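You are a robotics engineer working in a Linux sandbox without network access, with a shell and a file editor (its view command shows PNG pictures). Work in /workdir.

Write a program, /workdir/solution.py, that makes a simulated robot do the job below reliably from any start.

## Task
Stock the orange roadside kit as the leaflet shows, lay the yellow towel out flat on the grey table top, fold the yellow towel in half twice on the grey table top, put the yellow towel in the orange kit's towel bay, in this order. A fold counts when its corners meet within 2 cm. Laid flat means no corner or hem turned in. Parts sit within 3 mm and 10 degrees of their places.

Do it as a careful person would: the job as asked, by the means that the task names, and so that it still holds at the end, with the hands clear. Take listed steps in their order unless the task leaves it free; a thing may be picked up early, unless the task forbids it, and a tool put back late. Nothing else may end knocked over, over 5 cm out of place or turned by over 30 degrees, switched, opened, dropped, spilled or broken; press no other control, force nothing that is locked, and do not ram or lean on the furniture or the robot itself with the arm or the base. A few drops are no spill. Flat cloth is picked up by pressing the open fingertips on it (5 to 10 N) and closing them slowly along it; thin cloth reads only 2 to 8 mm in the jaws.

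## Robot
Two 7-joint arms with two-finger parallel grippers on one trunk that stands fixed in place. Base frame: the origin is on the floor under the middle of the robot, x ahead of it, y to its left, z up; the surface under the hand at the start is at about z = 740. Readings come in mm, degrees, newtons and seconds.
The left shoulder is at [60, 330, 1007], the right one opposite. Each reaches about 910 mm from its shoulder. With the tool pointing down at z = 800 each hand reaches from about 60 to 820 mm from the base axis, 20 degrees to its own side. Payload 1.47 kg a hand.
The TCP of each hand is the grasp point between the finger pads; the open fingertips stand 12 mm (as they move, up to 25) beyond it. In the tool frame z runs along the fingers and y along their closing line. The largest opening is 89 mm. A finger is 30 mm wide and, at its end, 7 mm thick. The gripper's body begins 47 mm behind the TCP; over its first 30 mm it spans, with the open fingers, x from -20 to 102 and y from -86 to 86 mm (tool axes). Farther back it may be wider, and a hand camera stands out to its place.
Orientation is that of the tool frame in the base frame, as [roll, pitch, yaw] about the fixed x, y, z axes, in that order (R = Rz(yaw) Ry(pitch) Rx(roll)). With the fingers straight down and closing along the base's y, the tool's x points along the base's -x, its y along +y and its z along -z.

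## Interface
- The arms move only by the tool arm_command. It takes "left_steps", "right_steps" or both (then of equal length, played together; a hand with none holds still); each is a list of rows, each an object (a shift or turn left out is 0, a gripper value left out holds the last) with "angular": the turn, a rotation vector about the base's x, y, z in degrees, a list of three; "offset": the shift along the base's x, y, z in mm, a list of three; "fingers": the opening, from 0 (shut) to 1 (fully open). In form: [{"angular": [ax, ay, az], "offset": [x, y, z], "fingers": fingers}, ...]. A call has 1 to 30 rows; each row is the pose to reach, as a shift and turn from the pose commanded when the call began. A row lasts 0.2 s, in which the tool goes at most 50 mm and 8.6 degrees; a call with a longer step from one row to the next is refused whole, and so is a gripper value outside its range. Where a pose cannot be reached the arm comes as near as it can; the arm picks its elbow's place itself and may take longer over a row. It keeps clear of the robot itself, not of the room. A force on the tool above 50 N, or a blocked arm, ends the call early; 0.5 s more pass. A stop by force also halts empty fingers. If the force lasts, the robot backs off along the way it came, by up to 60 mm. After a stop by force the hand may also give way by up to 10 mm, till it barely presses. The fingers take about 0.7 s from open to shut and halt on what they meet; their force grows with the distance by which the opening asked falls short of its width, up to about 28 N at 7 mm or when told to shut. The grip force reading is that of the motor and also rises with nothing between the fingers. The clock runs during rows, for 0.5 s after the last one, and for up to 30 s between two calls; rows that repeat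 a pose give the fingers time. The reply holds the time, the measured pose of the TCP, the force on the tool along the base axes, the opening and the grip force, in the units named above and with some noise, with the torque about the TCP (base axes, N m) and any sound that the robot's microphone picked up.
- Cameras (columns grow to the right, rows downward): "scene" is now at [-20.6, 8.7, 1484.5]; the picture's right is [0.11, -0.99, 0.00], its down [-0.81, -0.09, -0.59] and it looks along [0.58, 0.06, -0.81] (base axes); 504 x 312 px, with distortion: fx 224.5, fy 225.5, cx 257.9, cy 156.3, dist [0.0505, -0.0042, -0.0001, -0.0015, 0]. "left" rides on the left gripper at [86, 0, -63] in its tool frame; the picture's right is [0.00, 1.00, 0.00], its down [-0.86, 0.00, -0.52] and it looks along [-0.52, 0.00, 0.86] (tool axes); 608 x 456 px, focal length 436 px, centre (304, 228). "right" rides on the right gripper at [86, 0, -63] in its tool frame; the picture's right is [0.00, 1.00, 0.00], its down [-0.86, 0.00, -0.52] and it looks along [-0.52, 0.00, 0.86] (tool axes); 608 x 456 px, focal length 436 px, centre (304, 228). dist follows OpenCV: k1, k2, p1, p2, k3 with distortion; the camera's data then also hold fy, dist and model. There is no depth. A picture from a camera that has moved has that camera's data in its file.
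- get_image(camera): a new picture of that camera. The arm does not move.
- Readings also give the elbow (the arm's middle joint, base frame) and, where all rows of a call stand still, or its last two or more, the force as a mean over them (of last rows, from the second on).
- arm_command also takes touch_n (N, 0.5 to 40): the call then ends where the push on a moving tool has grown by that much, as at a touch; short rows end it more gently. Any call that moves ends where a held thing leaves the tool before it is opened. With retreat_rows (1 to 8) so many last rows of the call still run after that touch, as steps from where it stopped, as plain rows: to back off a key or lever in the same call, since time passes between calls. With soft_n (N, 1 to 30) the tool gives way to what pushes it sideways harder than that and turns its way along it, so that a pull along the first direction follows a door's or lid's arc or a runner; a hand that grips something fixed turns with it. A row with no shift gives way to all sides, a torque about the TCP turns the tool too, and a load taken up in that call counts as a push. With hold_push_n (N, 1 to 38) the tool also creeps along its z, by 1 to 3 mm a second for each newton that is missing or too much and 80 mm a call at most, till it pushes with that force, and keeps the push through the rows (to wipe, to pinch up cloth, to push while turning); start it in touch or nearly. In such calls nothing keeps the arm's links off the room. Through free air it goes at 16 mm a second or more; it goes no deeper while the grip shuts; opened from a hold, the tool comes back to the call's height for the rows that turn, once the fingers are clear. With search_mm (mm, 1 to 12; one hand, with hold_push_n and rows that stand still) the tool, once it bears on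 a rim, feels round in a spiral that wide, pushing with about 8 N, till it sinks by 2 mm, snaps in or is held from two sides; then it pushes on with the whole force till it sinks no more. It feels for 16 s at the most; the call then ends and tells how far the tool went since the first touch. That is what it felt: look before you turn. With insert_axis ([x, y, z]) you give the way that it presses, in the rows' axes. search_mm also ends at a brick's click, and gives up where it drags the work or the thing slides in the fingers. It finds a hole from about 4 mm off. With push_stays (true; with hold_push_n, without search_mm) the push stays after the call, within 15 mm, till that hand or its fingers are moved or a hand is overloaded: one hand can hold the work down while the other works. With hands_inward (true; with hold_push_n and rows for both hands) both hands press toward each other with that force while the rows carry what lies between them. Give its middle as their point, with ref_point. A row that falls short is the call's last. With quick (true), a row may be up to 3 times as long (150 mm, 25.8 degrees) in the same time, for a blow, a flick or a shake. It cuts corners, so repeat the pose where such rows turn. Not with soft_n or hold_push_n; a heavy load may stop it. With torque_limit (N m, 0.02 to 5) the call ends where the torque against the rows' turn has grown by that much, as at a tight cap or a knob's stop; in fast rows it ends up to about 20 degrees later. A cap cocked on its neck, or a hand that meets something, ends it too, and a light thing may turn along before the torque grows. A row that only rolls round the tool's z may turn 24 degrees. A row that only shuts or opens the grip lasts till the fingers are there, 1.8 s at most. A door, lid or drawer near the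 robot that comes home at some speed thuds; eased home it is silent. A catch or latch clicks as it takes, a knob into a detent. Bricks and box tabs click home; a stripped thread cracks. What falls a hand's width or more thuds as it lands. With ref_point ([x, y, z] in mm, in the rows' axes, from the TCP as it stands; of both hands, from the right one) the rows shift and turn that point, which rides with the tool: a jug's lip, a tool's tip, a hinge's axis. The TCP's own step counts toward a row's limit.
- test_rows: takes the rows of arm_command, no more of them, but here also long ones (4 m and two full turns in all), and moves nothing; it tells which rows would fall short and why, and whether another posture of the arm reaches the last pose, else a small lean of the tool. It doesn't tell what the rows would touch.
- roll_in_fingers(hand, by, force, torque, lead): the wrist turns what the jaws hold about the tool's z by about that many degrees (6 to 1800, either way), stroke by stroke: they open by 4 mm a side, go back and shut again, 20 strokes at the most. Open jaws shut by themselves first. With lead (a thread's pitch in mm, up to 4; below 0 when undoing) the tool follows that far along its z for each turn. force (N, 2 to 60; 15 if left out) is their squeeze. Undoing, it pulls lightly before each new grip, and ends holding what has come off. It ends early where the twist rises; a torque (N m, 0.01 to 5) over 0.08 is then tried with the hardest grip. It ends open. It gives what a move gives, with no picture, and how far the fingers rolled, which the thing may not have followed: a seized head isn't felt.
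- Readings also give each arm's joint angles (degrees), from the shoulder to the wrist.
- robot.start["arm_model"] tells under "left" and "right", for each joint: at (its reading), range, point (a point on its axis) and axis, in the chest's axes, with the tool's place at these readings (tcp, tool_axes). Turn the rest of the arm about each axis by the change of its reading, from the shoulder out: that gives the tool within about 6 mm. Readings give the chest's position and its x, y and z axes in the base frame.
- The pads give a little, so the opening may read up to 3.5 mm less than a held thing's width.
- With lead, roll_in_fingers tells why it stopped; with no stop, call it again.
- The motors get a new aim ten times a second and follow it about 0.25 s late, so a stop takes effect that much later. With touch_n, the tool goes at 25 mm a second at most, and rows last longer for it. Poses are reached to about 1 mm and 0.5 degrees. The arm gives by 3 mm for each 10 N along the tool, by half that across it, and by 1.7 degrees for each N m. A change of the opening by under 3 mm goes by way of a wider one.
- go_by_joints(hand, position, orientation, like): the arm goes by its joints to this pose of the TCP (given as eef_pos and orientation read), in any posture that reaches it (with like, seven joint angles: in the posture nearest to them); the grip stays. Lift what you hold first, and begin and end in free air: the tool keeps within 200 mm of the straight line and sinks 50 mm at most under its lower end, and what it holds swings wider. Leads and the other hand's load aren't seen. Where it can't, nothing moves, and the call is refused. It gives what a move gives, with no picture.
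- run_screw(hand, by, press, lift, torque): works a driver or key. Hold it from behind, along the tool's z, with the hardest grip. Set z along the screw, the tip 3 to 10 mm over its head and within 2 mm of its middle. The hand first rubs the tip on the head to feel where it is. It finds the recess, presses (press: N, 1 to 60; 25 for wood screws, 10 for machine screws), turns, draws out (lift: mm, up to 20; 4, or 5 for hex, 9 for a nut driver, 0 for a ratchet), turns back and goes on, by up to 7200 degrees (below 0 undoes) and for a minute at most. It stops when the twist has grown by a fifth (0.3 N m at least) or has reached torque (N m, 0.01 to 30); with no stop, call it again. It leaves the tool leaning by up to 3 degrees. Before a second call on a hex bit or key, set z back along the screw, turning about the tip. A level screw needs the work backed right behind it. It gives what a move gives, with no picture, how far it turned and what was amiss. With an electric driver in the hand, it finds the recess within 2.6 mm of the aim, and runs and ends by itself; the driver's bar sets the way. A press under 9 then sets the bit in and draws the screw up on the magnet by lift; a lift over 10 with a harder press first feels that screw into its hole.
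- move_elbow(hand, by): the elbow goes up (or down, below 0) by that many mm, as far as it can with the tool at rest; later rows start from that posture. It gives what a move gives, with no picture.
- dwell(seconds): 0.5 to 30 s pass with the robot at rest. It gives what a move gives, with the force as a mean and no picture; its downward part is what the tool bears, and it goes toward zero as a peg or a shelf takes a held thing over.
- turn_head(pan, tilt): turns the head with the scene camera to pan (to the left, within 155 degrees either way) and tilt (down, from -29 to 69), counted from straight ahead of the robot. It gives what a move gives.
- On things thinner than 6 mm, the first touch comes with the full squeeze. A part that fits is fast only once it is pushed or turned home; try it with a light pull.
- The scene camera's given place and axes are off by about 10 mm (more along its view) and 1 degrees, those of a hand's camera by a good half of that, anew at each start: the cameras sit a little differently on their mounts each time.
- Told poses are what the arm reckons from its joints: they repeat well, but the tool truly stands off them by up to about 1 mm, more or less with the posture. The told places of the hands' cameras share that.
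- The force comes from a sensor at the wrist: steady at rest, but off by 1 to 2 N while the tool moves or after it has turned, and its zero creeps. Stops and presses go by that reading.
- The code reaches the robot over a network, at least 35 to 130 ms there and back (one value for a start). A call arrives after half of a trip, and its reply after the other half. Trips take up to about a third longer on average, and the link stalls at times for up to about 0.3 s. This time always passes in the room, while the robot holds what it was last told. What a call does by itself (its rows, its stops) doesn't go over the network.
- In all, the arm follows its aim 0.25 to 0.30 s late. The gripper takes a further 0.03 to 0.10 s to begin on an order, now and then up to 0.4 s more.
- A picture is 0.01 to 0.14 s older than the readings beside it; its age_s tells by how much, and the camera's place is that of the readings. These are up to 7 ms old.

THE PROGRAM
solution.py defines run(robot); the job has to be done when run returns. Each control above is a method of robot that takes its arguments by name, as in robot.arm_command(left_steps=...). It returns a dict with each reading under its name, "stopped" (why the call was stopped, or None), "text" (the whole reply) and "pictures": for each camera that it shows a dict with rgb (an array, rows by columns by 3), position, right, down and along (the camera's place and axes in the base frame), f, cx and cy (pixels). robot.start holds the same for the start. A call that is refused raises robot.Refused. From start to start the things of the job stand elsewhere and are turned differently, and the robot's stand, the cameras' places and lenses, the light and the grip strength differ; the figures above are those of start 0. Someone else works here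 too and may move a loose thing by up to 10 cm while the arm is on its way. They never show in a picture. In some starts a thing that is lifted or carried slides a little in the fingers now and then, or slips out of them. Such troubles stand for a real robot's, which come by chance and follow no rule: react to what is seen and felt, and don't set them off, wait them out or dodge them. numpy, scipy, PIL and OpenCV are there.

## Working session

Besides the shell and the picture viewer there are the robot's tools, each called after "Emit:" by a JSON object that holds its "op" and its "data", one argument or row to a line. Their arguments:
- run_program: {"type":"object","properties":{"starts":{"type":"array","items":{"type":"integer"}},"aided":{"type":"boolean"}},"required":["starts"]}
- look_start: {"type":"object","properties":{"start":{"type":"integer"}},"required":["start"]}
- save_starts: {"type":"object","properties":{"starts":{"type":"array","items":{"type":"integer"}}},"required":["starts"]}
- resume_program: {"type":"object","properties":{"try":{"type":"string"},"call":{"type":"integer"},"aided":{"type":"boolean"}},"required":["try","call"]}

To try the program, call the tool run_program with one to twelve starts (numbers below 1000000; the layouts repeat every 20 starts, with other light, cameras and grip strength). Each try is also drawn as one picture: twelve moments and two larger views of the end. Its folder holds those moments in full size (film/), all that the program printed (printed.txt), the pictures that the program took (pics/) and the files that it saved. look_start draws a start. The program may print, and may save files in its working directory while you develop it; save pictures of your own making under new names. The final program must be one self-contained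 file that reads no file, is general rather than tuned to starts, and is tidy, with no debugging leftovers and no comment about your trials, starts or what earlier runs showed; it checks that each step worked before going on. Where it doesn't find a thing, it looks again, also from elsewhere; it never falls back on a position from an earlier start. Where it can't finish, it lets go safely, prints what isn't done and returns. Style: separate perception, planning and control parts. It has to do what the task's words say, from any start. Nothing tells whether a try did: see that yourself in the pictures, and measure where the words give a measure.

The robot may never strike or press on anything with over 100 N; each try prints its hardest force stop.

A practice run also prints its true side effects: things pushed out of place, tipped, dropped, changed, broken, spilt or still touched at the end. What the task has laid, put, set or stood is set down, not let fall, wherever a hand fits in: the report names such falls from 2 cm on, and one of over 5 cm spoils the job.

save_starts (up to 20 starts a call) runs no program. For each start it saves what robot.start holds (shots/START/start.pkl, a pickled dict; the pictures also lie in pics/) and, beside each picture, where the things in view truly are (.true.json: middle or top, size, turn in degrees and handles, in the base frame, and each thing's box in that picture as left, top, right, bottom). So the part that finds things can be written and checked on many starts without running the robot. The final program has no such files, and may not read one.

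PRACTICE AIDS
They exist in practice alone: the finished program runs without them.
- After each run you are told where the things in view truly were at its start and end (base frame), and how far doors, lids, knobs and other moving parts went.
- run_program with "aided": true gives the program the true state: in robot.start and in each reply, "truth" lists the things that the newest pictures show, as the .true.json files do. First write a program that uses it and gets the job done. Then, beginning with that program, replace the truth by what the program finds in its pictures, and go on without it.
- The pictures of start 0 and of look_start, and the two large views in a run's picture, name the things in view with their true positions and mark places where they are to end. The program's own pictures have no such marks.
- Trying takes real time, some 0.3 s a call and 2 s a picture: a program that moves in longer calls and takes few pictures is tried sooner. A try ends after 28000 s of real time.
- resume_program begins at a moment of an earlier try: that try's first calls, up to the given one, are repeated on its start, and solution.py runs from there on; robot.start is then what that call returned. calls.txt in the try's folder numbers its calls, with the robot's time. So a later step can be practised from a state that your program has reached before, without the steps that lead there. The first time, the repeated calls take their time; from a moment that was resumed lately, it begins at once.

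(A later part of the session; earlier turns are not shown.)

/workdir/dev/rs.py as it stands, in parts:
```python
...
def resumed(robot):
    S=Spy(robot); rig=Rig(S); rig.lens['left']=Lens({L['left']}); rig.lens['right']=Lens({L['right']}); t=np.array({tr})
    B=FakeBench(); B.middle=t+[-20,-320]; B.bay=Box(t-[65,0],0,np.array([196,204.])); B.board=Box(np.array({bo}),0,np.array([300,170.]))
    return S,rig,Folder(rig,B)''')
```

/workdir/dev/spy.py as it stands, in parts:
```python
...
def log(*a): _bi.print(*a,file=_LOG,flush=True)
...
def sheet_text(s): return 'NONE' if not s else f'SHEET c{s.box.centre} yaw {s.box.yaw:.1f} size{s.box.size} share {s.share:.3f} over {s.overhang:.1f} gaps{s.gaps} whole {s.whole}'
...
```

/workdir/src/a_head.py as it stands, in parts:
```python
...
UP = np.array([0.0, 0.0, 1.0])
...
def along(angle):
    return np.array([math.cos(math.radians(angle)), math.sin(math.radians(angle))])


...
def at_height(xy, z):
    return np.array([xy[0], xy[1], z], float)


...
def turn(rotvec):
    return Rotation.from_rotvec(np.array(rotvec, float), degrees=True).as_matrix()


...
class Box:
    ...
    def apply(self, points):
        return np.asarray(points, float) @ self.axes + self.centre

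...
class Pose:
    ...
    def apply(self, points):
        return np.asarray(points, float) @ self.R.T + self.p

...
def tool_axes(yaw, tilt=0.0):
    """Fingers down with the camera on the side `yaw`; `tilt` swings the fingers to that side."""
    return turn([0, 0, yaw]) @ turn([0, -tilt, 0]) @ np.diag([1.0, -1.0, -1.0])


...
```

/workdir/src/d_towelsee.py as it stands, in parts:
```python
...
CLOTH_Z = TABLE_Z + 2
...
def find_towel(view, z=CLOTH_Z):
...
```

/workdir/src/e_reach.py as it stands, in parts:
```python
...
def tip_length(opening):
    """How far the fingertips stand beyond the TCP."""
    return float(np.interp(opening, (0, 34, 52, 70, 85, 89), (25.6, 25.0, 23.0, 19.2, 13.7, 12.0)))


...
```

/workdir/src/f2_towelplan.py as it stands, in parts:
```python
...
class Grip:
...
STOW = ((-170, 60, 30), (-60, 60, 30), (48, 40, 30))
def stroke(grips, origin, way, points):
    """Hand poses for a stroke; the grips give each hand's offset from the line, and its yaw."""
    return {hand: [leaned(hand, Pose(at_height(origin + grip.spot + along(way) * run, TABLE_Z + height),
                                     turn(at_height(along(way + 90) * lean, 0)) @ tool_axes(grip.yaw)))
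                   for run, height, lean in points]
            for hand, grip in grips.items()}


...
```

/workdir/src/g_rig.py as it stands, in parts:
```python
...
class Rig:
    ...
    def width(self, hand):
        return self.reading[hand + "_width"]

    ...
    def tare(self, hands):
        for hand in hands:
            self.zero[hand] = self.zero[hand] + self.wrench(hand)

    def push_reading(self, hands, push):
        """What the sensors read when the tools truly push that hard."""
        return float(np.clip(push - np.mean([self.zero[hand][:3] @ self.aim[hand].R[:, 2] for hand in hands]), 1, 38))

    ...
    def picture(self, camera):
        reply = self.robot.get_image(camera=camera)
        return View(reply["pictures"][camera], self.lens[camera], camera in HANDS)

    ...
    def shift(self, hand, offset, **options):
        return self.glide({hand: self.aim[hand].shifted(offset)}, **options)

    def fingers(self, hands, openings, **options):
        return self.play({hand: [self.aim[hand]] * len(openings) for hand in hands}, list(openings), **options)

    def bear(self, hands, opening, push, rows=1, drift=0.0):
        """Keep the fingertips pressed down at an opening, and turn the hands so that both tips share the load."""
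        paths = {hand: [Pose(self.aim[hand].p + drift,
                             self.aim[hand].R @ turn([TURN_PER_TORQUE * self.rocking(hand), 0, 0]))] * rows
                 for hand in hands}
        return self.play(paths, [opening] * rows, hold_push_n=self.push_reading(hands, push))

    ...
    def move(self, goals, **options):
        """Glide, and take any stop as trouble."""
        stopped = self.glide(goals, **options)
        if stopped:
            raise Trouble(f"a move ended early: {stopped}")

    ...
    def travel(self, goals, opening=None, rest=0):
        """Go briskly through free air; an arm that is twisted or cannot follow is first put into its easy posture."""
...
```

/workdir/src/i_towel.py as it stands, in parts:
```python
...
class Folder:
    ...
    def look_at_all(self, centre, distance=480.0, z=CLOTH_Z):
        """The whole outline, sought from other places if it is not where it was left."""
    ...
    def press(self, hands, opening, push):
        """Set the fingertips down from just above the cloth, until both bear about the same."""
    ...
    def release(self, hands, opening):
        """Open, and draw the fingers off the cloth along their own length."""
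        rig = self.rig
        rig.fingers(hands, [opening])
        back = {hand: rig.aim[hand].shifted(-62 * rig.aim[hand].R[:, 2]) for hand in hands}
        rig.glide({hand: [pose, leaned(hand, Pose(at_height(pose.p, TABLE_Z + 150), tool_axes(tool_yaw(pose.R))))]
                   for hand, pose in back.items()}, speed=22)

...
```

```bash
cd /workdir && cat src/i_towel.py; cat dev/c1.py dev/ct.py dev/spy.py dev/mk.sh; cat /tmp/e.py
```

```text
# =============================================================================
# Control: the towel
# =============================================================================

class Folder:
    """Spreads, folds and stows the towel."""

    def __init__(self, rig, bench):
        self.rig, self.bench = rig, bench

    def look(self, hand, centre, yaw, tilt, distance, z=CLOTH_Z):
        self.rig.travel({hand: viewing(at_height(centre, TABLE_Z), yaw, tilt, distance)}, FULL_OPENING, rest=2)
        return find_towel(self.rig.picture(hand), z)

    def look_at_all(self, centre, distance=480.0, z=CLOTH_Z):
        """The whole outline, sought from other places if it is not where it was left."""
        self.rig.park("right")
        for _ in range(3):
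            sheet = self.look("left", centre, 0, 31, distance, z)
            if sheet and sheet.whole:
                return sheet
            if not sheet:
                self.rig.park("left")
            seen = sheet or find_towel(self.rig.picture("scene"))
            centre, distance = seen.box.centre - [25, 0] if seen else self.bench.middle, 520.0
        if not sheet:
            raise Trouble("the towel is not in sight")
        return sheet

    def hover(self, grips, opening):
        def above(height, apart=0.0):
            return {hand: leaned(hand, Pose(at_height(grip.spot + apart * SIDE[hand], self.bench.floor(grip.spot) + height),
                                            tool_axes(grip.yaw)), 5) for hand, grip in grips.items()}

        close = len(grips) == 2 and grips["left"].spot[1] - grips["right"].spot[1] < 200
        self.rig.travel(above(170, np.array([0.0, 110.0])) if close else above(130), opening)
        if close:
            self.rig.move(above(110))
        self.rig.move(above(tip_length(opening) + 10), speed=28, rest=3)
        self.rig.tare(grips)

    def press(self, hands, opening, push):
        """Set the fingertips down from just above the cloth, until both bear about the same."""
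        rig = self.rig
        rig.glide({hand: rig.aim[hand].shifted(-8 * UP) for hand in hands})
        rig.fingers(hands, [opening] * 3, hold_push_n=rig.push_reading(hands, push))
        for _ in range(4):
            if all(abs(rig.rocking(hand)) < 0.06 and rig.force(hand)[2] > 0.6 * push for hand in hands):
                break
            rig.bear(hands, opening, push, rows=2)

    def pinch(self, grips, how):
        """Gather a ridge, clamp it and lift it a little; tells if all grips are good."""
        rig = self.rig
        self.hover(grips, how.openings[0])
        self.press(grips, how.openings[0], how.push)
        for opening in how.openings[1:]:
            rig.bear(grips, opening, how.push)
        rig.fingers(grips, [0])
        rig.glide({hand: rig.aim[hand].shifted(20 * UP) for hand in grips}, speed=10)
        return all(how.widths[0] < rig.width(hand) < how.widths[1] for hand in grips)

    def unpinch(self, hands, drift=(0.0, 0.0)):
        """Set a ridge down and spread it out with the fingertips, which meanwhile drift to one side."""
        rig = self.rig
        rig.glide({hand: Pose(at_height(rig.aim[hand].p, self.bench.floor(rig.aim[hand].p) + 36),
                              tool_axes(tool_yaw(rig.aim[hand].R))) for hand in hands}, speed=10, rest=3)
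        rig.tare(hands)
        rig.glide({hand: rig.aim[hand].shifted(-7 * UP) for hand in hands})
        rig.fingers(hands, [10])
        rig.bear(hands, 10, 8, rows=2)
        for opening in (28, 46, 58):
            rig.bear(hands, opening, 8, drift=at_height(drift, 0) / 3)
        rig.glide({hand: leaned(hand, rig.aim[hand].raised(TABLE_Z + 140)) for hand in hands}, speed=25)

    def part_hands(self):
        aim = self.rig.aim
        self.rig.glide({hand: leaned(hand, aim[hand].shifted([0, 90 * SIDE[hand], 0]).raised(TABLE_Z + 180))
                        if aim[hand].p[2] < TABLE_Z + 180 else aim[hand] for hand in HANDS})

    def release(self, hands, opening):
        """Open, and draw the fingers off the cloth along their own length."""
        rig = self.rig
        rig.fingers(hands, [opening])
        back = {hand: rig.aim[hand].shifted(-62 * rig.aim[hand].R[:, 2]) for hand in hands}
        rig.glide({hand: [pose, leaned(hand, Pose(at_height(pose.p, TABLE_Z + 150), tool_axes(tool_yaw(pose.R))))]
                   for hand, pose in back.items()}, speed=22)

    def put_down(self):
        """Lower whatever cloth the hands hold onto the table and let go of it."""
        rig = self.rig
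        holding = [hand for hand in HANDS if 0.6 < rig.width(hand) < 18]
        if len(holding) == 1:
            rig.park(OTHER[holding[0]])
        if holding:
            middle = np.mean([rig.pose(hand).p[:2] for hand in holding], axis=0)
            grips = {hand: Grip(rig.pose(hand).p[:2] - middle, tool_yaw(rig.pose(hand).R)) for hand in holding}
            height = max(rig.pose(holding[0]).p[2] - TABLE_Z, 120)
            rig.glide(stroke(grips, self.bench.middle, 0, ((-80, height, 0), (30, 45, 0))), speed=25)
            self.release(holding, 50)
        for hand in HANDS:
            rig.park(hand)

    def draw_out(self, hand, grip, goal):
        self.rig.park(OTHER[hand])
        if self.pinch({hand: grip}, CORNER_PINCH):
            self.rig.move({hand: Pose(at_height(goal.spot, TABLE_Z + 55), tool_axes(goal.yaw))}, speed=25)
            self.unpinch([hand])

    def relay(self, sheet, grips, turn_over):
        """Hang the towel from two grips, draw it taut, and trail it onto the table; gives where the grips end."""
        rig, middle = self.rig, self.bench.middle
        if not self.pinch(grips, CORNER_PINCH):
            self.unpinch(HANDS)
            return grip_frame(grips).centre
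        way = 180.0 * ((grip_frame(grips).local(sheet.outline.mean(axis=0))[0] > 0) != turn_over)
        rig.move(hanging_path(grips, middle, way), speed=30, rest=2)
        slack = 340 - norm(rig.aim["left"].p - rig.aim["right"].p)
        rig.glide({hand: rig.aim[hand].shifted([0, SIDE[hand] * slack / 2, 0]) for hand in HANDS}, speed=4, touch_n=2.0)
        if min(rig.width(hand) for hand in HANDS) < 0.6:
            raise Trouble("the towel slipped out of a hand")
        taut = abreast(in_frame(grips, grip_frame(grips)), norm(rig.aim["left"].p - rig.aim["right"].p) - 5)
        rig.move(stroke(taut, middle, way, LAY), speed=25)
        self.unpinch(HANDS, along(way) * 36)
        return middle + along(way) * LAY[-1][0]

    def wipe(self, hand, grips, last):
        """Stroke a turned-in corner outward with light fingertips while the other hand holds the towel down."""
        rig = self.rig
        self.hover(grips, 0)
        self.press([OTHER[hand]], 0, 12)
        self.press([hand], 0, WIPE_PUSH)
        rig.shift(hand, at_height(last - grips[hand].spot, 0), speed=7, hold_push_n=rig.push_reading([hand], WIPE_PUSH))
        rig.glide({hand: leaned(hand, rig.aim[hand].raised(TABLE_Z + 130)) for hand in HANDS}, speed=25)

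    def smooth(self, sheet):
        """Wipe out the corners of an open towel that are not square."""
        for tip, gap in sheet.turned_in:
            wiper, grips, last = wiping_grips(sheet.box, tip, gap)
            if all(can_pinch(hand, grip, self.bench, 0) for hand, grip in grips.items()):
                self.wipe(wiper, grips, last)
        self.part_hands()

    def spread(self):
        """Hang and lay the towel until it is flat; it is turned over where a flap may be tucked under."""
        tried, turn_over = [], True
        for _ in range(10):
            sheet = self.look_at_all(self.bench.middle)
            if lies_open(sheet) and sheet.turned_in:
                self.smooth(sheet)
                sheet = self.look_at_all(self.bench.middle)
                turn_over = bool(sheet.turned_in)
            if lies_flat(sheet):
                return sheet
            score, grips = spreading_grips(sheet, self.bench, tried[-2:])
            drawing = drawing_grips(sheet, self.bench, tried[-2:])
            if drawing and (not grips or (sheet.share < 0.45 and score < 100 and not tried)):
                self.draw_out(*drawing)
                tried.append(drawing[1].spot)
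            elif grips:
                tried, turn_over = tried[-1:] * (sheet.share < 0.45) + [self.relay(sheet, grips, turn_over)], False
            else:
                raise Trouble("no corner of the towel is within reach")
            self.part_hands()
        raise Trouble("the towel does not lie flat")

    def fold(self, sheet, folds):
        """Pinch both ends of the middle line, lift until the halves hang together, and lay them down."""
        rig, middle = self.rig, self.bench.middle
        plan_grips, how, origin, way, points = {
            1: (first_fold_grips, HEM_PINCH, middle, 0, FIRST_FOLD),
            2: (second_fold_grips, STRIP_PINCH, middle - [25, 0], 90, SECOND_FOLD)}[folds]
        for _ in range(3):
            grips = plan_grips(sheet.box)
            if self.pinch(grips, how):
                break
            self.unpinch(HANDS)
            self.part_hands()
            sheet = self.look_at_all(sheet.box.centre)
            if not (lies_flat(sheet) if folds == 1 else lies_folded(sheet, 1)):
                raise Trouble("a pinch has rumpled the towel")
        else:
            raise Trouble("the towel could not be pinched for folding")
        rig.move({hand: rig.aim[hand].raised(TABLE_Z + points[0][1]) for hand in HANDS}, speed=25)
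        rig.move(stroke(in_frame(grips, sheet.box), origin, way, points[:1]), speed=25, rest=2)
        rig.move(stroke(in_frame(grips, sheet.box), origin, way, points[1:]), speed=20)
        self.release(HANDS, 22)
        self.part_hands()
        sheet = self.look_at_all(origin + along(way) * (points[-1][0] - 60), 430)
        if not lies_folded(sheet, folds):
            raise Trouble("the corners of a fold do not meet")
        return sheet

    def stow(self, sheet):
        """Scoop up the last crease and draw the towel over the rim into its bay."""
        bay = self.bench.bay
        if not self.pinch(scoop_grip(sheet.box), CREASE_SCOOP):
            raise Trouble("the folded towel could not be picked up")
        self.rig.move(stroke({"left": Grip(np.zeros(2), bay.yaw)}, bay.apply([-6, 0]), bay.yaw + 90, STOW), speed=20)
        self.release(["left"], 22)
        sheet = self.look_at_all(bay.centre, 380, CLOTH_Z + 6)
        if not lies_folded(sheet, 2) or max(outside_by(bay.corners, point) for point in sheet.outline) > 3:
            raise Trouble("the towel does not lie folded in its bay")


class FakeBench:
    def floor(s,xy): return 744 if outside_by(s.bay.corners,xy)<0 else 749 if outside_by(s.board.corners,xy)<0 else 740
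    def clearance(s,*a): return 99
def run(robot):
    global HEM_PINCH,STRIP_PINCH,SECOND_FOLD,lies_folded
    S=Spy(robot); rig=Rig(S); tray=np.array(S.thing('tray')['centre'])
    k=int(robot.start['pictures']['scene']['rgb'].sum())%4; log('VARIANT',k)
    variant(k)
    lies_folded=lambda s,n:True
    for h in HANDS: rig.park(h,True)
    rig.picture('scene'); b=S.thing('board'); bo=np.array(b['centre']); f=tray+[100,0,5]
    V={h:[] for h in HANDS}
    for yaw,tilt,d in((0,20,340),(-60,0,260),(0,0,240),(70,20,280)):
        rig.glide({'left':viewing(f,yaw,tilt,d),'right':viewing(bo,-yaw,tilt,d)},speed=70,spin=16,rest=2)
        for h in HANDS: V[h].append(rig.picture(h))
    log('CAL',calibrate(rig.lens['left'],V['left'],f,755),rig.lens['left'].error.round(2).tolist(),calibrate(rig.lens['right'],V['right'],bo,749),rig.lens['right'].error.round(2).tolist())
    B=FakeBench(); B.middle=tray[:2]+[-20,-320]; B.bay=Box(tray[:2]-[65,0],0,np.array([196,204.])); B.board=Box(bo[:2],0,np.array([300,170.]))
    F=Folder(rig,B)
    for t in range(3):
        try: F.stow(F.fold(F.fold(F.spread(),1),2)); break
        except Trouble as e:
            print(e); F.put_down()
            if S.last['time_s']>300: break
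trace(Folder,'spread draw_out smooth wipe fold stow unpinch put_down relay')
trace(Folder,'look',sheet_text)
_pinch=Folder.pinch
def _p(self,grips,how):
    ok=_pinch(self,grips,how); log('PINCH',how.openings,{h:(g.spot.round(1).tolist(),round(g.yaw),self.rig.width(h)) for h,g in grips.items()},'' if ok else 'BAD')
    return ok
Folder.pinch=_p
_abreast=abreast
def abreast(g,span):
    log('ABREAST',round(span)); return _abreast(g,span)
import time as _time, pickle as _pickle, builtins as _bi, traceback as _tb
np.set_printoptions(precision=1,suppress=True,linewidth=200)
_LOG=open('log.txt','w')
def log(*a): _bi.print(*a,file=_LOG,flush=True)
def print(*a): log('PRINT',*a)
class TimeUp(BaseException): pass
def limited(seconds):
    def deco(f):
        def g(robot):
            Spy.limit=seconds
            try: f(robot)
            except TimeUp: log('PRINT TIMEUP')
        return g
    return deco
class Spy:
    "logs every robot call to log.txt; keeps pictures with truth in shots.pkl"
    me=None; limit=1e9
    def __init__(s,robot):
        Spy.me=s; s.r=robot; s.start=dict(robot.start); s.Refused=robot.Refused; s.n=0; s.t0=_time.time(); s.truth=robot.start.get('truth'); s.last=s.start; s.shots=open('shots.pkl','wb'); s.stack=[]; s.rig=None
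        if 'left_eef_pos' not in s.start: s.start=dict(s.dwell(seconds=0.5))
        if 'arm_model' not in s.start:
            s.start['arm_model']={h:{'axis':[(Rotation.from_euler('xyz',s.start[h+'_orientation'],degrees=True).as_matrix()[:,2]*g).tolist()]*7} for h,g in(('left',-1),('right',1))}
    def thing(s,name): return next((t for t in s.truth or [] if t['name'].endswith(name)),None)
    def __getattr__(s,name):
        def call(**k):
            s.n+=1
            if s.last.get('time_s',0)>s.limit: raise TimeUp()
            try: r=getattr(s.r,name)(**k)
            except s.Refused as e: log('  #',s.n,name,'REFUSED',e); raise
            s.truth=r.get('truth',s.truth)
            hs=[h for h in HANDS if h+'_steps' in k or k.get('hand')==h or name=='dwell']
            if 'time_s' in r:
                s.last=r
                ex={a:v for a,v in r.items() if not a.startswith(('left_','right_','left j','right j','chest','head','truth','pict','text','time','stopped'))}
                log('  #',s.n,name[:3],r['time_s'],int(_time.time()-s.t0),*[f"{h[0]} p{r[h+'_eef_pos']} F{r[h+'_contact_force']} w{r[h+'_width']} M{r[h+'_moment']} o{r[h+'_orientation']} j{[int(x) for x in r[h+'_joint angles']]}".replace(', ',',') for h in hs],*[f'{a[:5]}={v:.1f}' for a,v in k.items() if a in('touch_n','hold_push_n','search_mm','soft_n')],('STOP '+r['stopped'][:130]) if r['stopped'] else '',ex or '')
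            else:
                t=s.thing('towel') if name=='get_image' else None
                log('  #',s.n,name,k.get('camera',r['text'][:150]),*(('TOWEL',np.int32(t['own_corners']).tolist(),t['lies_open'],t['top_z']) if t else ()))
                if name=='get_image':
                    c=k['camera']; _pickle.dump(dict(n=s.n,cam=c,pic=r['pictures'][c],truth=r.get('truth'),stack=list(s.stack),lens=s.rig and s.rig.lens[c].error,read={a:v for a,v in s.last.items() if a.startswith(('left','right','time'))}),s.shots); s.shots.flush()
            return r
        return call
def trace(cls,names,show=lambda r:''):
    def wrap_(name):
        f=getattr(cls,name)
        def g(self,*a,**k):
            S=Spy.me; tag=name+''.join(f':{x}' for x in a if isinstance(x,(int,str))); S.stack.append(tag); log('>'*len(S.stack),tag)
            try: r=f(self,*a,**k)
            except Trouble as e: log('<'*len(S.stack),tag,'TROUBLE',e); raise
            finally: S.stack.pop()
            log('<'*(len(S.stack)+1),tag,'@',S.n,show(r)); return r
        setattr(cls,name,g)
    for n in names.split(): wrap_(n)
def sheet_text(s): return 'NONE' if not s else f'SHEET c{s.box.centre} yaw {s.box.yaw:.1f} size{s.box.size} share {s.share:.3f} over {s.overhang:.1f} gaps{s.gaps} whole {s.whole}'
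_init=Rig.__init__
def _rig_init(self,robot): _init(self,robot); Spy.me.rig=self
Rig.__init__=_rig_init
def save(name,img): cv2.imwrite(name+'.png',np.ascontiguousarray(img[...,::-1]))
cat src/*.py dev/spy.py "$@" > solution.py; python3 -c "import ast;ast.parse(open('solution.py').read())"; python3 -m pyflakes solution.py 2>/dev/null | grep -i undefined
def variant(k):
    global STRIP_PINCH,SECOND_FOLD
    if k&1: SECOND_FOLD=((-150,155,0),(-135,132,0),(-60,118,10),(10,90,30),(60,55,42),(110,32,42))
run=limited(400)(run)
```

```bash
cd /workdir && cat dev/r10.py dev/rs.py dev/cl.py dev/av.py dev/lib.py; ls runs | tail -20; grep -n "fold:2\|stow\|TOWEL" runs/031_start6/log.txt | tail -12;  grep -n "fold:2\|stow\|TOWEL" runs/031_start10/log.txt | tail -12
```

```text
class FakeBench:
    def floor(s,xy): return 744 if outside_by(s.bay.corners,xy)<0 else 749 if outside_by(s.board.corners,xy)<0 else 740
    def clearance(s,*a): return 99
def r10(robot):
    S=Spy(robot); rig=Rig(S); rig.lens['left']=Lens([1.2,3.1,-3,-.4,-.3,-.4]); rig.lens['right']=Lens([-.6,-1.8,9.5,.2,.1,0])
    B=FakeBench(); B.middle=np.array([452,-65.]); B.bay=Box(np.array([407,255.]),0,np.array([196,204.])); B.board=Box(np.array([460,-355.]),0,np.array([300,170.]))
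    return S,rig,Folder(rig,B)
"python3 dev/rs.py 028_start40 > /tmp/r.py : resume helper with that run's lenses and bench"
exec(open('/workdir/dev/lib.py').read())
L={}; 
for d in shots(sys.argv[1]):
    L[d['cam']]=np.round(d['lens'],2).tolist()
    if d['cam']=='scene' and sthing(d,'tray') and sthing(d,'board'): tr=sthing(d,'tray')['centre'][:2]; bo=sthing(d,'board')['centre'][:2]
print(f'''class FakeBench:
    def floor(s,xy): return 744 if outside_by(s.bay.corners,xy)<0 else 749 if outside_by(s.board.corners,xy)<0 else 740
    def clearance(s,*a): return 99
def resumed(robot):
    S=Spy(robot); rig=Rig(S); rig.lens['left']=Lens({L['left']}); rig.lens['right']=Lens({L['right']}); t=np.array({tr})
    B=FakeBench(); B.middle=t+[-20,-320]; B.bay=Box(t-[65,0],0,np.array([196,204.])); B.board=Box(np.array({bo}),0,np.array([300,170.]))
    return S,rig,Folder(rig,B)''')
"short cloth summary of a batch: python3 dev/cl.py 025"
import sys,glob,re,ast,numpy as np
for d in sorted(glob.glob(f'/workdir/runs/{sys.argv[1]}_start{sys.argv[2] if len(sys.argv)>2 else "*"}'),key=lambda d:int(d.split('start')[1])):
    out=[d.split('start')[1]+':']; T=None; span='-'; t=0; sheet=''
    for l in open(d+'/log.txt'):
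        m=re.search(r'TOWEL (\[\[.*\]\]) (\S+) (\S+)',l)
        if m: T=np.array(ast.literal_eval(m[1])); op=m[2]
        m=re.match(r'  # \d+ (?:arm|go_|dwe) (\S+) (\d+)',l)
        if m: t=m[1]+'s/'+m[2]
        if 'SHEET' in l: sheet=l
        if l.startswith('VARIANT'): out.append('V'+l.split()[1])
        if l.startswith('PINCH'): out.append('p'+l[7:9]+'('+','.join(h[0]+w for h,w in re.findall(r"'(left|right)': \(\[[^\]]*\], -?\d+, ([\d.]+)",l))+')'+('!' if 'BAD' in l else ''))
        if l.startswith('ABREAST'): span=l.split()[-1]
        if re.match(r'<+ relay\S* @',l): out.append('S'+span+'F'*('True' in l))
        if re.match(r'<+ wipe\S* @',l): out.append('W')
        if 'out of reach' in l: out.append('REACH#'+l.split()[1])
        if 'STOP' in l and 'touch' not in l: out.append('STOP#'+l.split()[1]+'('+l.split('STOP ')[1][:22]+')')
        if l.startswith('PRINT'): out.append('['+l[6:46].strip()+']')
        if re.match(r'<+ spread @',l): out.append(f'FLAT@{l.split()[3]} {op}')
        if re.match(r'<+ fold:1 (@|TROUBLE the corners)',l):
            P=T[np.argsort(T[:,1])]; f=lambda a,b:((a-b) if a[2]>b[2] else (b-a))[:2].tolist(); out.append(f'F1 {f(*P[:2])}{f(*P[2:])}'.replace(', ',','))
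        if re.match(r'<+ (fold:2 (@|TROUBLE the corners)|stow (@|TROUBLE the towel does))',l):
            P=T[np.argsort(T[:,2],kind='stable')]; dm=max(np.linalg.norm(a-b) for a in T for b in T)
            out.append(('F2' if 'fold' in l else 'ST')+f' <{dm:.0f}> dx{np.ptp(T[:,0])} dy{np.ptp(T[:,1])} dz{np.ptp(T[:,2])}')
    print(*out,t)
"python3 dev/av.py 029_start40 [cols] : all pictures of a try"
exec(open('/workdir/dev/lib.py').read())
ims=[]
for d in shots(sys.argv[1]):
    v=sview(d)
    if d['stack'] and d['stack'][-1].startswith('look') and v.pose.p[2]>1000: ims.append(towel_tile(d,'',210,1.2))
    else: ims.append(cv2.resize(d['pic']['rgb'][:,76:532],(350,350)))
sheet(ims,int(sys.argv[2]) if len(sys.argv)>2 else 4)
import glob,pickle,sys
exec('\n'.join(open(f).read() for f in sorted(glob.glob('/workdir/src/*.py'))))
np.set_printoptions(precision=1,suppress=True,linewidth=200)
CAL=pickle.load(open('/workdir/dev/cal004.pkl','rb'))
S4=[3,5,7,10,11,12,13,15,17,18]
def data(s): return pickle.load(open(f'/workdir/runs/004_start{s}/data.pkl','rb'))
def view(s,d): return View(d['pic'],Lens(CAL[s,d['hand']]) if d['hand']!='scene' else Lens(),d['hand']!='scene')
def up(im): return np.ascontiguousarray(np.swapaxes(im,0,1)[::-1,::-1])
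def sheet(ims,cols,name='/tmp/m.png'):
    h=max(i.shape[0] for i in ims); w=max(i.shape[1] for i in ims); out=np.zeros((h*-(-len(ims)//cols),w*cols,3),np.uint8)
    for k,i in enumerate(ims): out[k//cols*h:k//cols*h+i.shape[0],k%cols*w:k%cols*w+i.shape[1]]=i if i.ndim==3 else i[...,None]
    cv2.imwrite(name,out[...,::-1])
def shots(run):
    f=open(f'/workdir/runs/{run}/shots.pkl','rb'); out=[]
    while True:
        try: out.append(pickle.load(f))
        except Exception: return out
def sview(d): return View(d['pic'],Lens(d['lens']) if d['lens'] is not None else Lens(),d['cam']!='scene')
def sthing(d,n): return next((t for t in d['truth'] or [] if t['name'].endswith(n)),None)
def towel_tile(d,label='',half=230,step=1.7):
    v=sview(d); t=sthing(d,'towel'); sh=find_towel(v); c=t['centre'] if t else sh.box.centre if sh else v.on_plane(v.centre,742)
    p=Plan(c,half,742,step); im=up(p.sample(v,v.rgb)); n=im.shape[0]-1; Q=lambda xy:np.int32(n-p.to_cells(xy)[::-1]).tolist()
    for i,k in enumerate(t['own_corners'] if t else []): q=Q(v.on_plane(v.project(k),742)); cv2.putText(im,str(i),(q[0]-3,q[1]+4),0,0.4,(0,0,255),1)
    for k in sh.corners if sh else []:
        q=Q(k.tip); cv2.circle(im,q,2,(255,0,0),-1)
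        if k.merit>0: cv2.putText(im,f'{k.merit:.0f}',(q[0]+6,q[1]-6),0,0.33,(0,0,0),1)
    cv2.putText(im,f"{label}#{d['n']}",(2,12),0,0.42,(255,0,255),1); return im
028_start0
028_start10
028_start15
028_start20
028_start26
028_start30
028_start35
028_start40
028_start46
028_start6
029_start40
030_start40
031_start0
031_start10
031_start15
031_start20
031_start26
031_start30
031_start35
031_start6
17:  # 16 get_image right TOWEL [[546, 80, 741], [539, -78, 741], [451, -109, 741], [393, 37, 742]] 0.37 793.0
23:  # 19 get_image left TOWEL [[546, 80, 741], [539, -78, 741], [451, -109, 741], [393, 37, 742]] 0.37 793.0
55:  # 44 get_image left TOWEL [[561, 52, 741], [652, -104, 741], [427, -153, 741], [394, 37, 742]] 0.56 792.0
89:  # 70 get_image left TOWEL [[604, 181, 741], [382, 179, 743], [422, -94, 743], [584, -109, 753]] 0.74 774.0
122:  # 95 get_image left TOWEL [[678, 176, 741], [385, 170, 741], [387, -121, 741], [673, -117, 755]] 1.0 755.0
147:  # 115 get_image left TOWEL [[424, 183, 741], [424, 182, 742], [427, -111, 743], [427, -114, 741]] 0.53 745.0
150:> fold:2
178:  # 141 get_image left TOWEL [[402, 2, 741], [399, 9, 741], [398, 12, 745], [403, 1, 743]] 0.27 759.0
180:< fold:2 @ 141 
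181:> stow
201:  # 159 get_image left TOWEL [[377, 288, 747], [377, 289, 745], [369, 312, 749], [372, 301, 746]] 0.27 779.0
203:< stow @ 159 
17:  # 16 get_image right TOWEL [[509, 43, 741], [605, -84, 741], [531, -170, 741], [427, -82, 741]] 0.38 795.0
23:  # 19 get_image left TOWEL [[509, 43, 741], [605, -84, 741], [531, -170, 741], [427, -82, 741]] 0.38 795.0
55:  # 44 get_image left TOWEL [[636, -21, 745], [550, -204, 741], [495, -228, 741], [423, -85, 741]] 0.48 788.0
91:  # 72 get_image left TOWEL [[542, 85, 743], [342, 29, 742], [403, -261, 741], [530, -195, 742]] 0.74 773.0
127:  # 100 get_image left TOWEL [[570, 91, 741], [276, 82, 741], [286, -213, 741], [571, -194, 741]] 1.0 754.0
152:  # 120 get_image left TOWEL [[379, 87, 741], [374, 85, 742], [375, -213, 743], [375, -206, 741]] 0.51 749.0
155:> fold:2
181:  # 144 get_image left TOWEL [[351, -97, 741], [347, -91, 741], [352, -102, 745], [360, -105, 742]] 0.27 760.0
183:< fold:2 @ 144 
184:> stow
206:  # 164 get_image left TOWEL [[327, 191, 747], [326, 171, 745], [328, 197, 752], [335, 193, 748]] 0.26 774.0
208:< stow @ 164 
```

```bash
cd /workdir && python3 dev/rs.py 031_start6 > /tmp/r.py && cat > dev/st.py <<'E'
def stow_trial(robot,lean,openings,inner,push=10,points=None,level=True):
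    S,rig,F=resumed(robot)
    sheet=find_towel(rig.picture('left')); log(sheet_text(sheet)); box=sheet.box; op=openings[0]
    spot=box.apply([0,box.size[1]/2-inner+op/2*math.cos(math.radians(lean))])
    R=turn(at_height(along(box.yaw+180)*lean,0))@tool_axes(box.yaw)
    low=op/2*math.sin(math.radians(lean))
    at=lambda h:Pose(at_height(spot,740+low+h)-R[:,2]*tip_length(op),R)
    rig.travel({'left':at(80)},op); rig.move({'left':at(12)},speed=28,rest=3); rig.tare(['left'])
    if level: F.press(['left'],op,push)
    else:
        rig.move({'left':at(4)}); rig.fingers(['left'],[op]*3,hold_push_n=rig.push_reading(['left'],push))
    rig.picture('left')
    for o in openings[1:]:
        if level: rig.bear(['left'],o,push)
        else: rig.fingers(['left'],[o],hold_push_n=rig.push_reading(['left'],push))
    rig.picture('left')
    rig.fingers(['left'],[0]); rig.shift('left',20*UP,speed=10); log('W',rig.width('left')); rig.picture('left')
    bay=F.bench.bay
    P=stroke({"left": Grip(np.zeros(2), bay.yaw)}, bay.apply([-6, 0]), bay.yaw + 90, points or STOW)['left']
    rig.move({'left':P[:1]},speed=20); rig.picture('left')
    rig.move({'left':P[1:]},speed=20); rig.picture('left')
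    F.release(['left'],22)
    F.look_at_all(bay.centre,380,CLOTH_Z+6)
E
cat > /tmp/e.py <<'E'
def run(robot): stow_trial(robot,0,(44,33,22,12),28)
E
sh dev/mk.sh dev/ct.py /tmp/r.py dev/st.py /tmp/e.py
```

```text
(no output)
```

Emit:
{"op": "resume_program", "data": {
  "try": "031_start6",
  "call": 141,
  "aided": true
}}

```text
start 6: the program ran to its end; ended at 282 s after 25 calls; force stops 0; side effects: none; picture: runs/032_start6/film.png
truly, at the start (base frame, mm): green grease pot middle [456.0, -196.0, 767.0], turned 120.0 degrees; red tape roll middle [792.0, -237.0, 749.0], turned 77.0 degrees; spare wheel bearing middle [727.0, -320.0, 750.0], turned -34.0 degrees; yellow paste bottle middle [445.0, -412.0, 774.0], turned 178.0 degrees; gold wheel nut middle [516.0, -391.0, 755.0], turned 69.0 degrees; gold wheel nut middle [371.0, -321.0, 764.0], turned -61.0 degrees; gold wheel nut middle [675.0, -130.0, 755.0], turned 51.0 degrees; blue penlight middle [690.0, -398.0, 778.0], turned 30.0 degrees; yellow towel middle [468.0, 3.0, 755.0], its own corners [[546.0, 80.0, 741.0], [539.0, -78.0, 741.0], [451.0, -109.0, 741.0], [393.0, 37.0, 742.0]], 37% lying open; grey table top top [670.0, 45.0, 740.0], turned -90.0 degrees; orange kit's towel bay top [457.0, 355.0, 744.0], turned -90.0 degrees; orange kit tray middle [522.0, 355.0, 750.0], turned -90.0 degrees; roadside kit leaflet middle [841.0, 95.0, 873.0], turned -89.0 degrees
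truly, at the end (base frame, mm): green grease pot middle [456.0, -196.0, 767.0], turned 120.0 degrees; red tape roll middle [792.0, -237.0, 749.0], turned 77.0 degrees; spare wheel bearing middle [727.0, -320.0, 750.0], turned -34.0 degrees; yellow paste bottle middle [445.0, -412.0, 774.0], turned 178.0 degrees; gold wheel nut middle [516.0, -391.0, 755.0], turned 69.0 degrees; gold wheel nut middle [371.0, -321.0, 764.0], turned -61.0 degrees; gold wheel nut middle [675.0, -130.0, 755.0], turned 51.0 degrees; blue penlight middle [690.0, -398.0, 778.0], turned 30.0 degrees; yellow towel middle [446.0, 329.0, 748.0], its own corners [[376.0, 260.0, 746.0], [374.0, 262.0, 745.0], [375.0, 266.0, 749.0], [377.0, 259.0, 747.0]], 27% lying open; grey table top top [670.0, 45.0, 740.0], turned -90.0 degrees; orange kit's towel bay top [457.0, 355.0, 744.0], turned -90.0 degrees; orange kit tray middle [522.0, 355.0, 750.0], turned -90.0 degrees; spares board middle [510.0, -255.0, 744.0], turned -90.0 degrees
```

```bash
cd /workdir; R=$(ls runs | tail -1); grep "TOWEL\|^W\|SHEET\|STOP" runs/$R/log.txt | cut -c1-200; python3 dev/av.py $R 4
```

```text
  # 1 get_image left TOWEL [[402, 2, 741], [399, 9, 741], [398, 12, 745], [403, 1, 743]] 0.27 759.0
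SHEET c[476.7  73.8] yaw -2.8 size[148.5 152.7] share 0.262 over 1.8 gaps[5.  3.4 2.3 1.1] whole True
  # 10 get_image left TOWEL [[402, 3, 741], [400, 10, 741], [398, 13, 745], [403, 2, 743]] 0.28 759.0
  # 14 get_image left TOWEL [[403, 13, 741], [401, 20, 741], [399, 23, 745], [404, 12, 743]] 0.26 760.0
W 4.4
  # 17 get_image left TOWEL [[404, 17, 741], [402, 24, 741], [400, 26, 745], [405, 16, 743]] 0.23 776.0
  # 19 get_image left TOWEL [[384, 48, 741], [382, 54, 741], [380, 55, 745], [385, 46, 743]] 0.23 793.0
  # 21 get_image left TOWEL [[376, 260, 746], [374, 262, 745], [375, 266, 749], [377, 259, 747]] 0.26 776.0
  # 25 get_image left TOWEL [[376, 260, 746], [374, 262, 745], [375, 266, 749], [377, 259, 747]] 0.27 763.0
< look:left:0:31:380 @ 25 SHEET c[449.4 333.1] yaw -0.2 size[149. 151.] share 0.260 over 1.4 gaps[2.8 1.6 2.8 1.6] whole True
```

View /tmp/m.png

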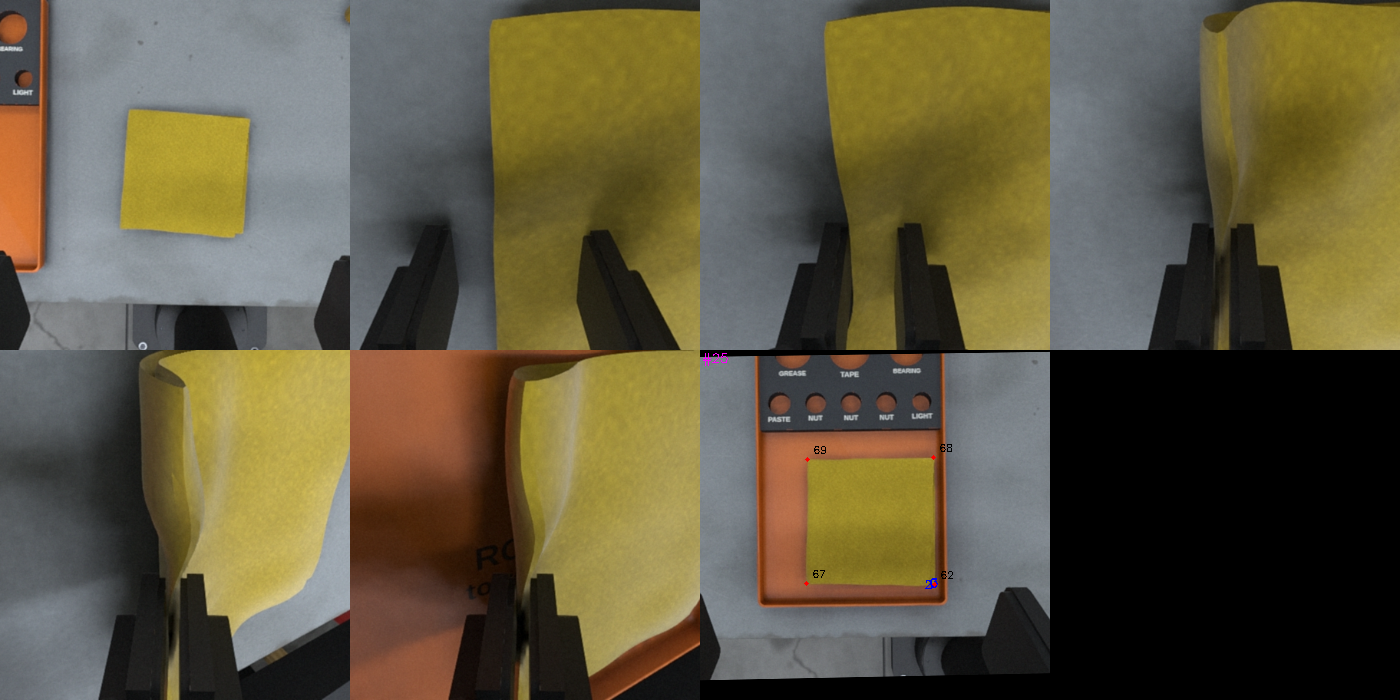

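```bash
cd /workdir; cat > /tmp/e.py <<'E'
def run(robot): stow_trial(robot,0,(44,33,22,12),22,points=((-170, 60, 30), (-60, 60, 30), (66, 40, 30)))
E
sh dev/mk.sh dev/ct.py /tmp/r.py dev/st.py /tmp/e.py
```

```text
(no output)
```

Emit:
{"op": "resume_program", "data": {
  "try": "031_start6",
  "call": 141,
  "aided": true
}}

```text
start 6: the program ran to its end; ended at 279 s after 25 calls; force stops 0; side effects: none; picture: runs/033_start6/film.png
truly, at the start (base frame, mm): green grease pot middle [456.0, -196.0, 767.0], turned 120.0 degrees; red tape roll middle [792.0, -237.0, 749.0], turned 77.0 degrees; spare wheel bearing middle [727.0, -320.0, 750.0], turned -34.0 degrees; yellow paste bottle middle [445.0, -412.0, 774.0], turned 178.0 degrees; gold wheel nut middle [516.0, -391.0, 755.0], turned 69.0 degrees; gold wheel nut middle [371.0, -321.0, 764.0], turned -61.0 degrees; gold wheel nut middle [675.0, -130.0, 755.0], turned 51.0 degrees; blue penlight middle [690.0, -398.0, 778.0], turned 30.0 degrees; yellow towel middle [468.0, 3.0, 755.0], its own corners [[546.0, 80.0, 741.0], [539.0, -78.0, 741.0], [451.0, -109.0, 741.0], [393.0, 37.0, 742.0]], 37% lying open; grey table top top [670.0, 45.0, 740.0], turned -90.0 degrees; orange kit's towel bay top [457.0, 355.0, 744.0], turned -90.0 degrees; orange kit tray middle [522.0, 355.0, 750.0], turned -90.0 degrees; roadside kit leaflet middle [841.0, 95.0, 873.0], turned -89.0 degrees
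truly, at the end (base frame, mm): green grease pot middle [456.0, -196.0, 767.0], turned 120.0 degrees; red tape roll middle [792.0, -237.0, 749.0], turned 77.0 degrees; spare wheel bearing middle [727.0, -320.0, 750.0], turned -34.0 degrees; yellow paste bottle middle [445.0, -412.0, 774.0], turned 178.0 degrees; gold wheel nut middle [516.0, -391.0, 755.0], turned 69.0 degrees; gold wheel nut middle [371.0, -321.0, 764.0], turned -61.0 degrees; gold wheel nut middle [675.0, -130.0, 755.0], turned 51.0 degrees; blue penlight middle [690.0, -398.0, 778.0], turned 30.0 degrees; yellow towel middle [448.0, 340.0, 748.0], its own corners [[380.0, 268.0, 746.0], [378.0, 272.0, 745.0], [378.0, 276.0, 749.0], [381.0, 267.0, 747.0]], 27% lying open; grey table top top [670.0, 45.0, 740.0], turned -90.0 degrees; orange kit's towel bay top [457.0, 355.0, 744.0], turned -90.0 degrees; orange kit tray middle [522.0, 355.0, 750.0], turned -90.0 degrees; spares board middle [510.0, -255.0, 744.0], turned -90.0 degrees
```

```bash
cd /workdir; R=$(ls runs | tail -1); grep "TOWEL\|^W\|SHEET\|STOP" runs/$R/log.txt | cut -c1-200; tail -12 runs/$R/log.txt | cut -c1-150
```

```text
  # 1 get_image left TOWEL [[402, 2, 741], [399, 9, 741], [398, 12, 745], [403, 1, 743]] 0.27 759.0
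SHEET c[476.8  73.7] yaw -2.8 size[148.5 152.8] share 0.262 over 1.8 gaps[5.  3.3 2.3 1.1] whole True
  # 10 get_image left TOWEL [[402, 3, 741], [400, 10, 741], [398, 13, 745], [403, 2, 743]] 0.28 759.0
  # 14 get_image left TOWEL [[405, 13, 741], [402, 20, 741], [401, 23, 745], [406, 11, 743]] 0.27 760.0
W 3.2
  # 17 get_image left TOWEL [[405, 17, 741], [402, 24, 741], [400, 28, 745], [406, 16, 743]] 0.25 764.0
  # 19 get_image left TOWEL [[397, 34, 741], [394, 40, 741], [391, 43, 745], [398, 33, 743]] 0.24 784.0
  # 21 get_image left TOWEL [[380, 268, 746], [378, 272, 745], [378, 276, 749], [381, 268, 747]] 0.25 765.0
  # 25 get_image left TOWEL [[380, 268, 746], [378, 272, 745], [378, 276, 749], [381, 267, 747]] 0.27 760.0
< look:left:0:31:380 @ 25 SHEET c[452.2 344.1] yaw 0.4 size[149.6 153.4] share 0.265 over 1.4 gaps[3.9 2.6 3.  0.7] whole True
W 3.2
  # 17 get_image left TOWEL [[405, 17, 741], [402, 24, 741], [400, 28, 745], [406, 16, 743]] 0.25 764.0
  # 18 arm 270.9 58 l p[451.4,184.9,800.8] F[-0.2,0.0,-0.5] w2.8 M[-0.02,-0.04,0.0] o[150.5,0.2,-0.3] j[-25,9,36,141,45,34,-29]  
  # 19 get_image left TOWEL [[397, 34, 741], [394, 40, 741], [391, 43, 745], [398, 33, 743]] 0.24 784.0
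  # 20 arm 274.2 72 l p[451.6,421.5,780.9] F[-0.5,0.2,0.4] w2.8 M[-0.08,-0.06,0.03] o[150.5,0.3,-0.3] j[-41,17,17,131,28,49,-47]  
  # 21 get_image left TOWEL [[380, 268, 746], [378, 272, 745], [378, 276, 749], [381, 268, 747]] 0.25 765.0
  # 22 arm 275.3 78 l p[451.8,420.7,780.9] F[-0.6,0.3,0.1] w22.0 M[-0.04,-0.09,0.05] o[150.6,0.4,-0.3] j[-41,17,17,131,28,49,-47]  
  # 23 arm 277.3 82 l p[451.3,451.9,891.1] F[-0.4,0.3,0.1] w22.0 M[-0.04,-0.06,0.0] o[-179.4,0.2,0.0] j[-36,-5,19,136,1,49,-18]  
> look:left:0:31:380
  # 24 arm 278.9 83 l p[417.0,354.9,1022.5] F[-0.5,0.5,-0.3] w88.8 M[-0.08,-0.1,-0.03] o[-179.7,-30.6,0.1] j[-24,-49,17,157,26,42,-23]  
  # 25 get_image left TOWEL [[380, 268, 746], [378, 272, 745], [378, 276, 749], [381, 267, 747]] 0.27 760.0
< look:left:0:31:380 @ 25 SHEET c[452.2 344.1] yaw 0.4 size[149.6 153.4] share 0.265 over 1.4 gaps[3.9 2.6 3.  0.7] whole True
```

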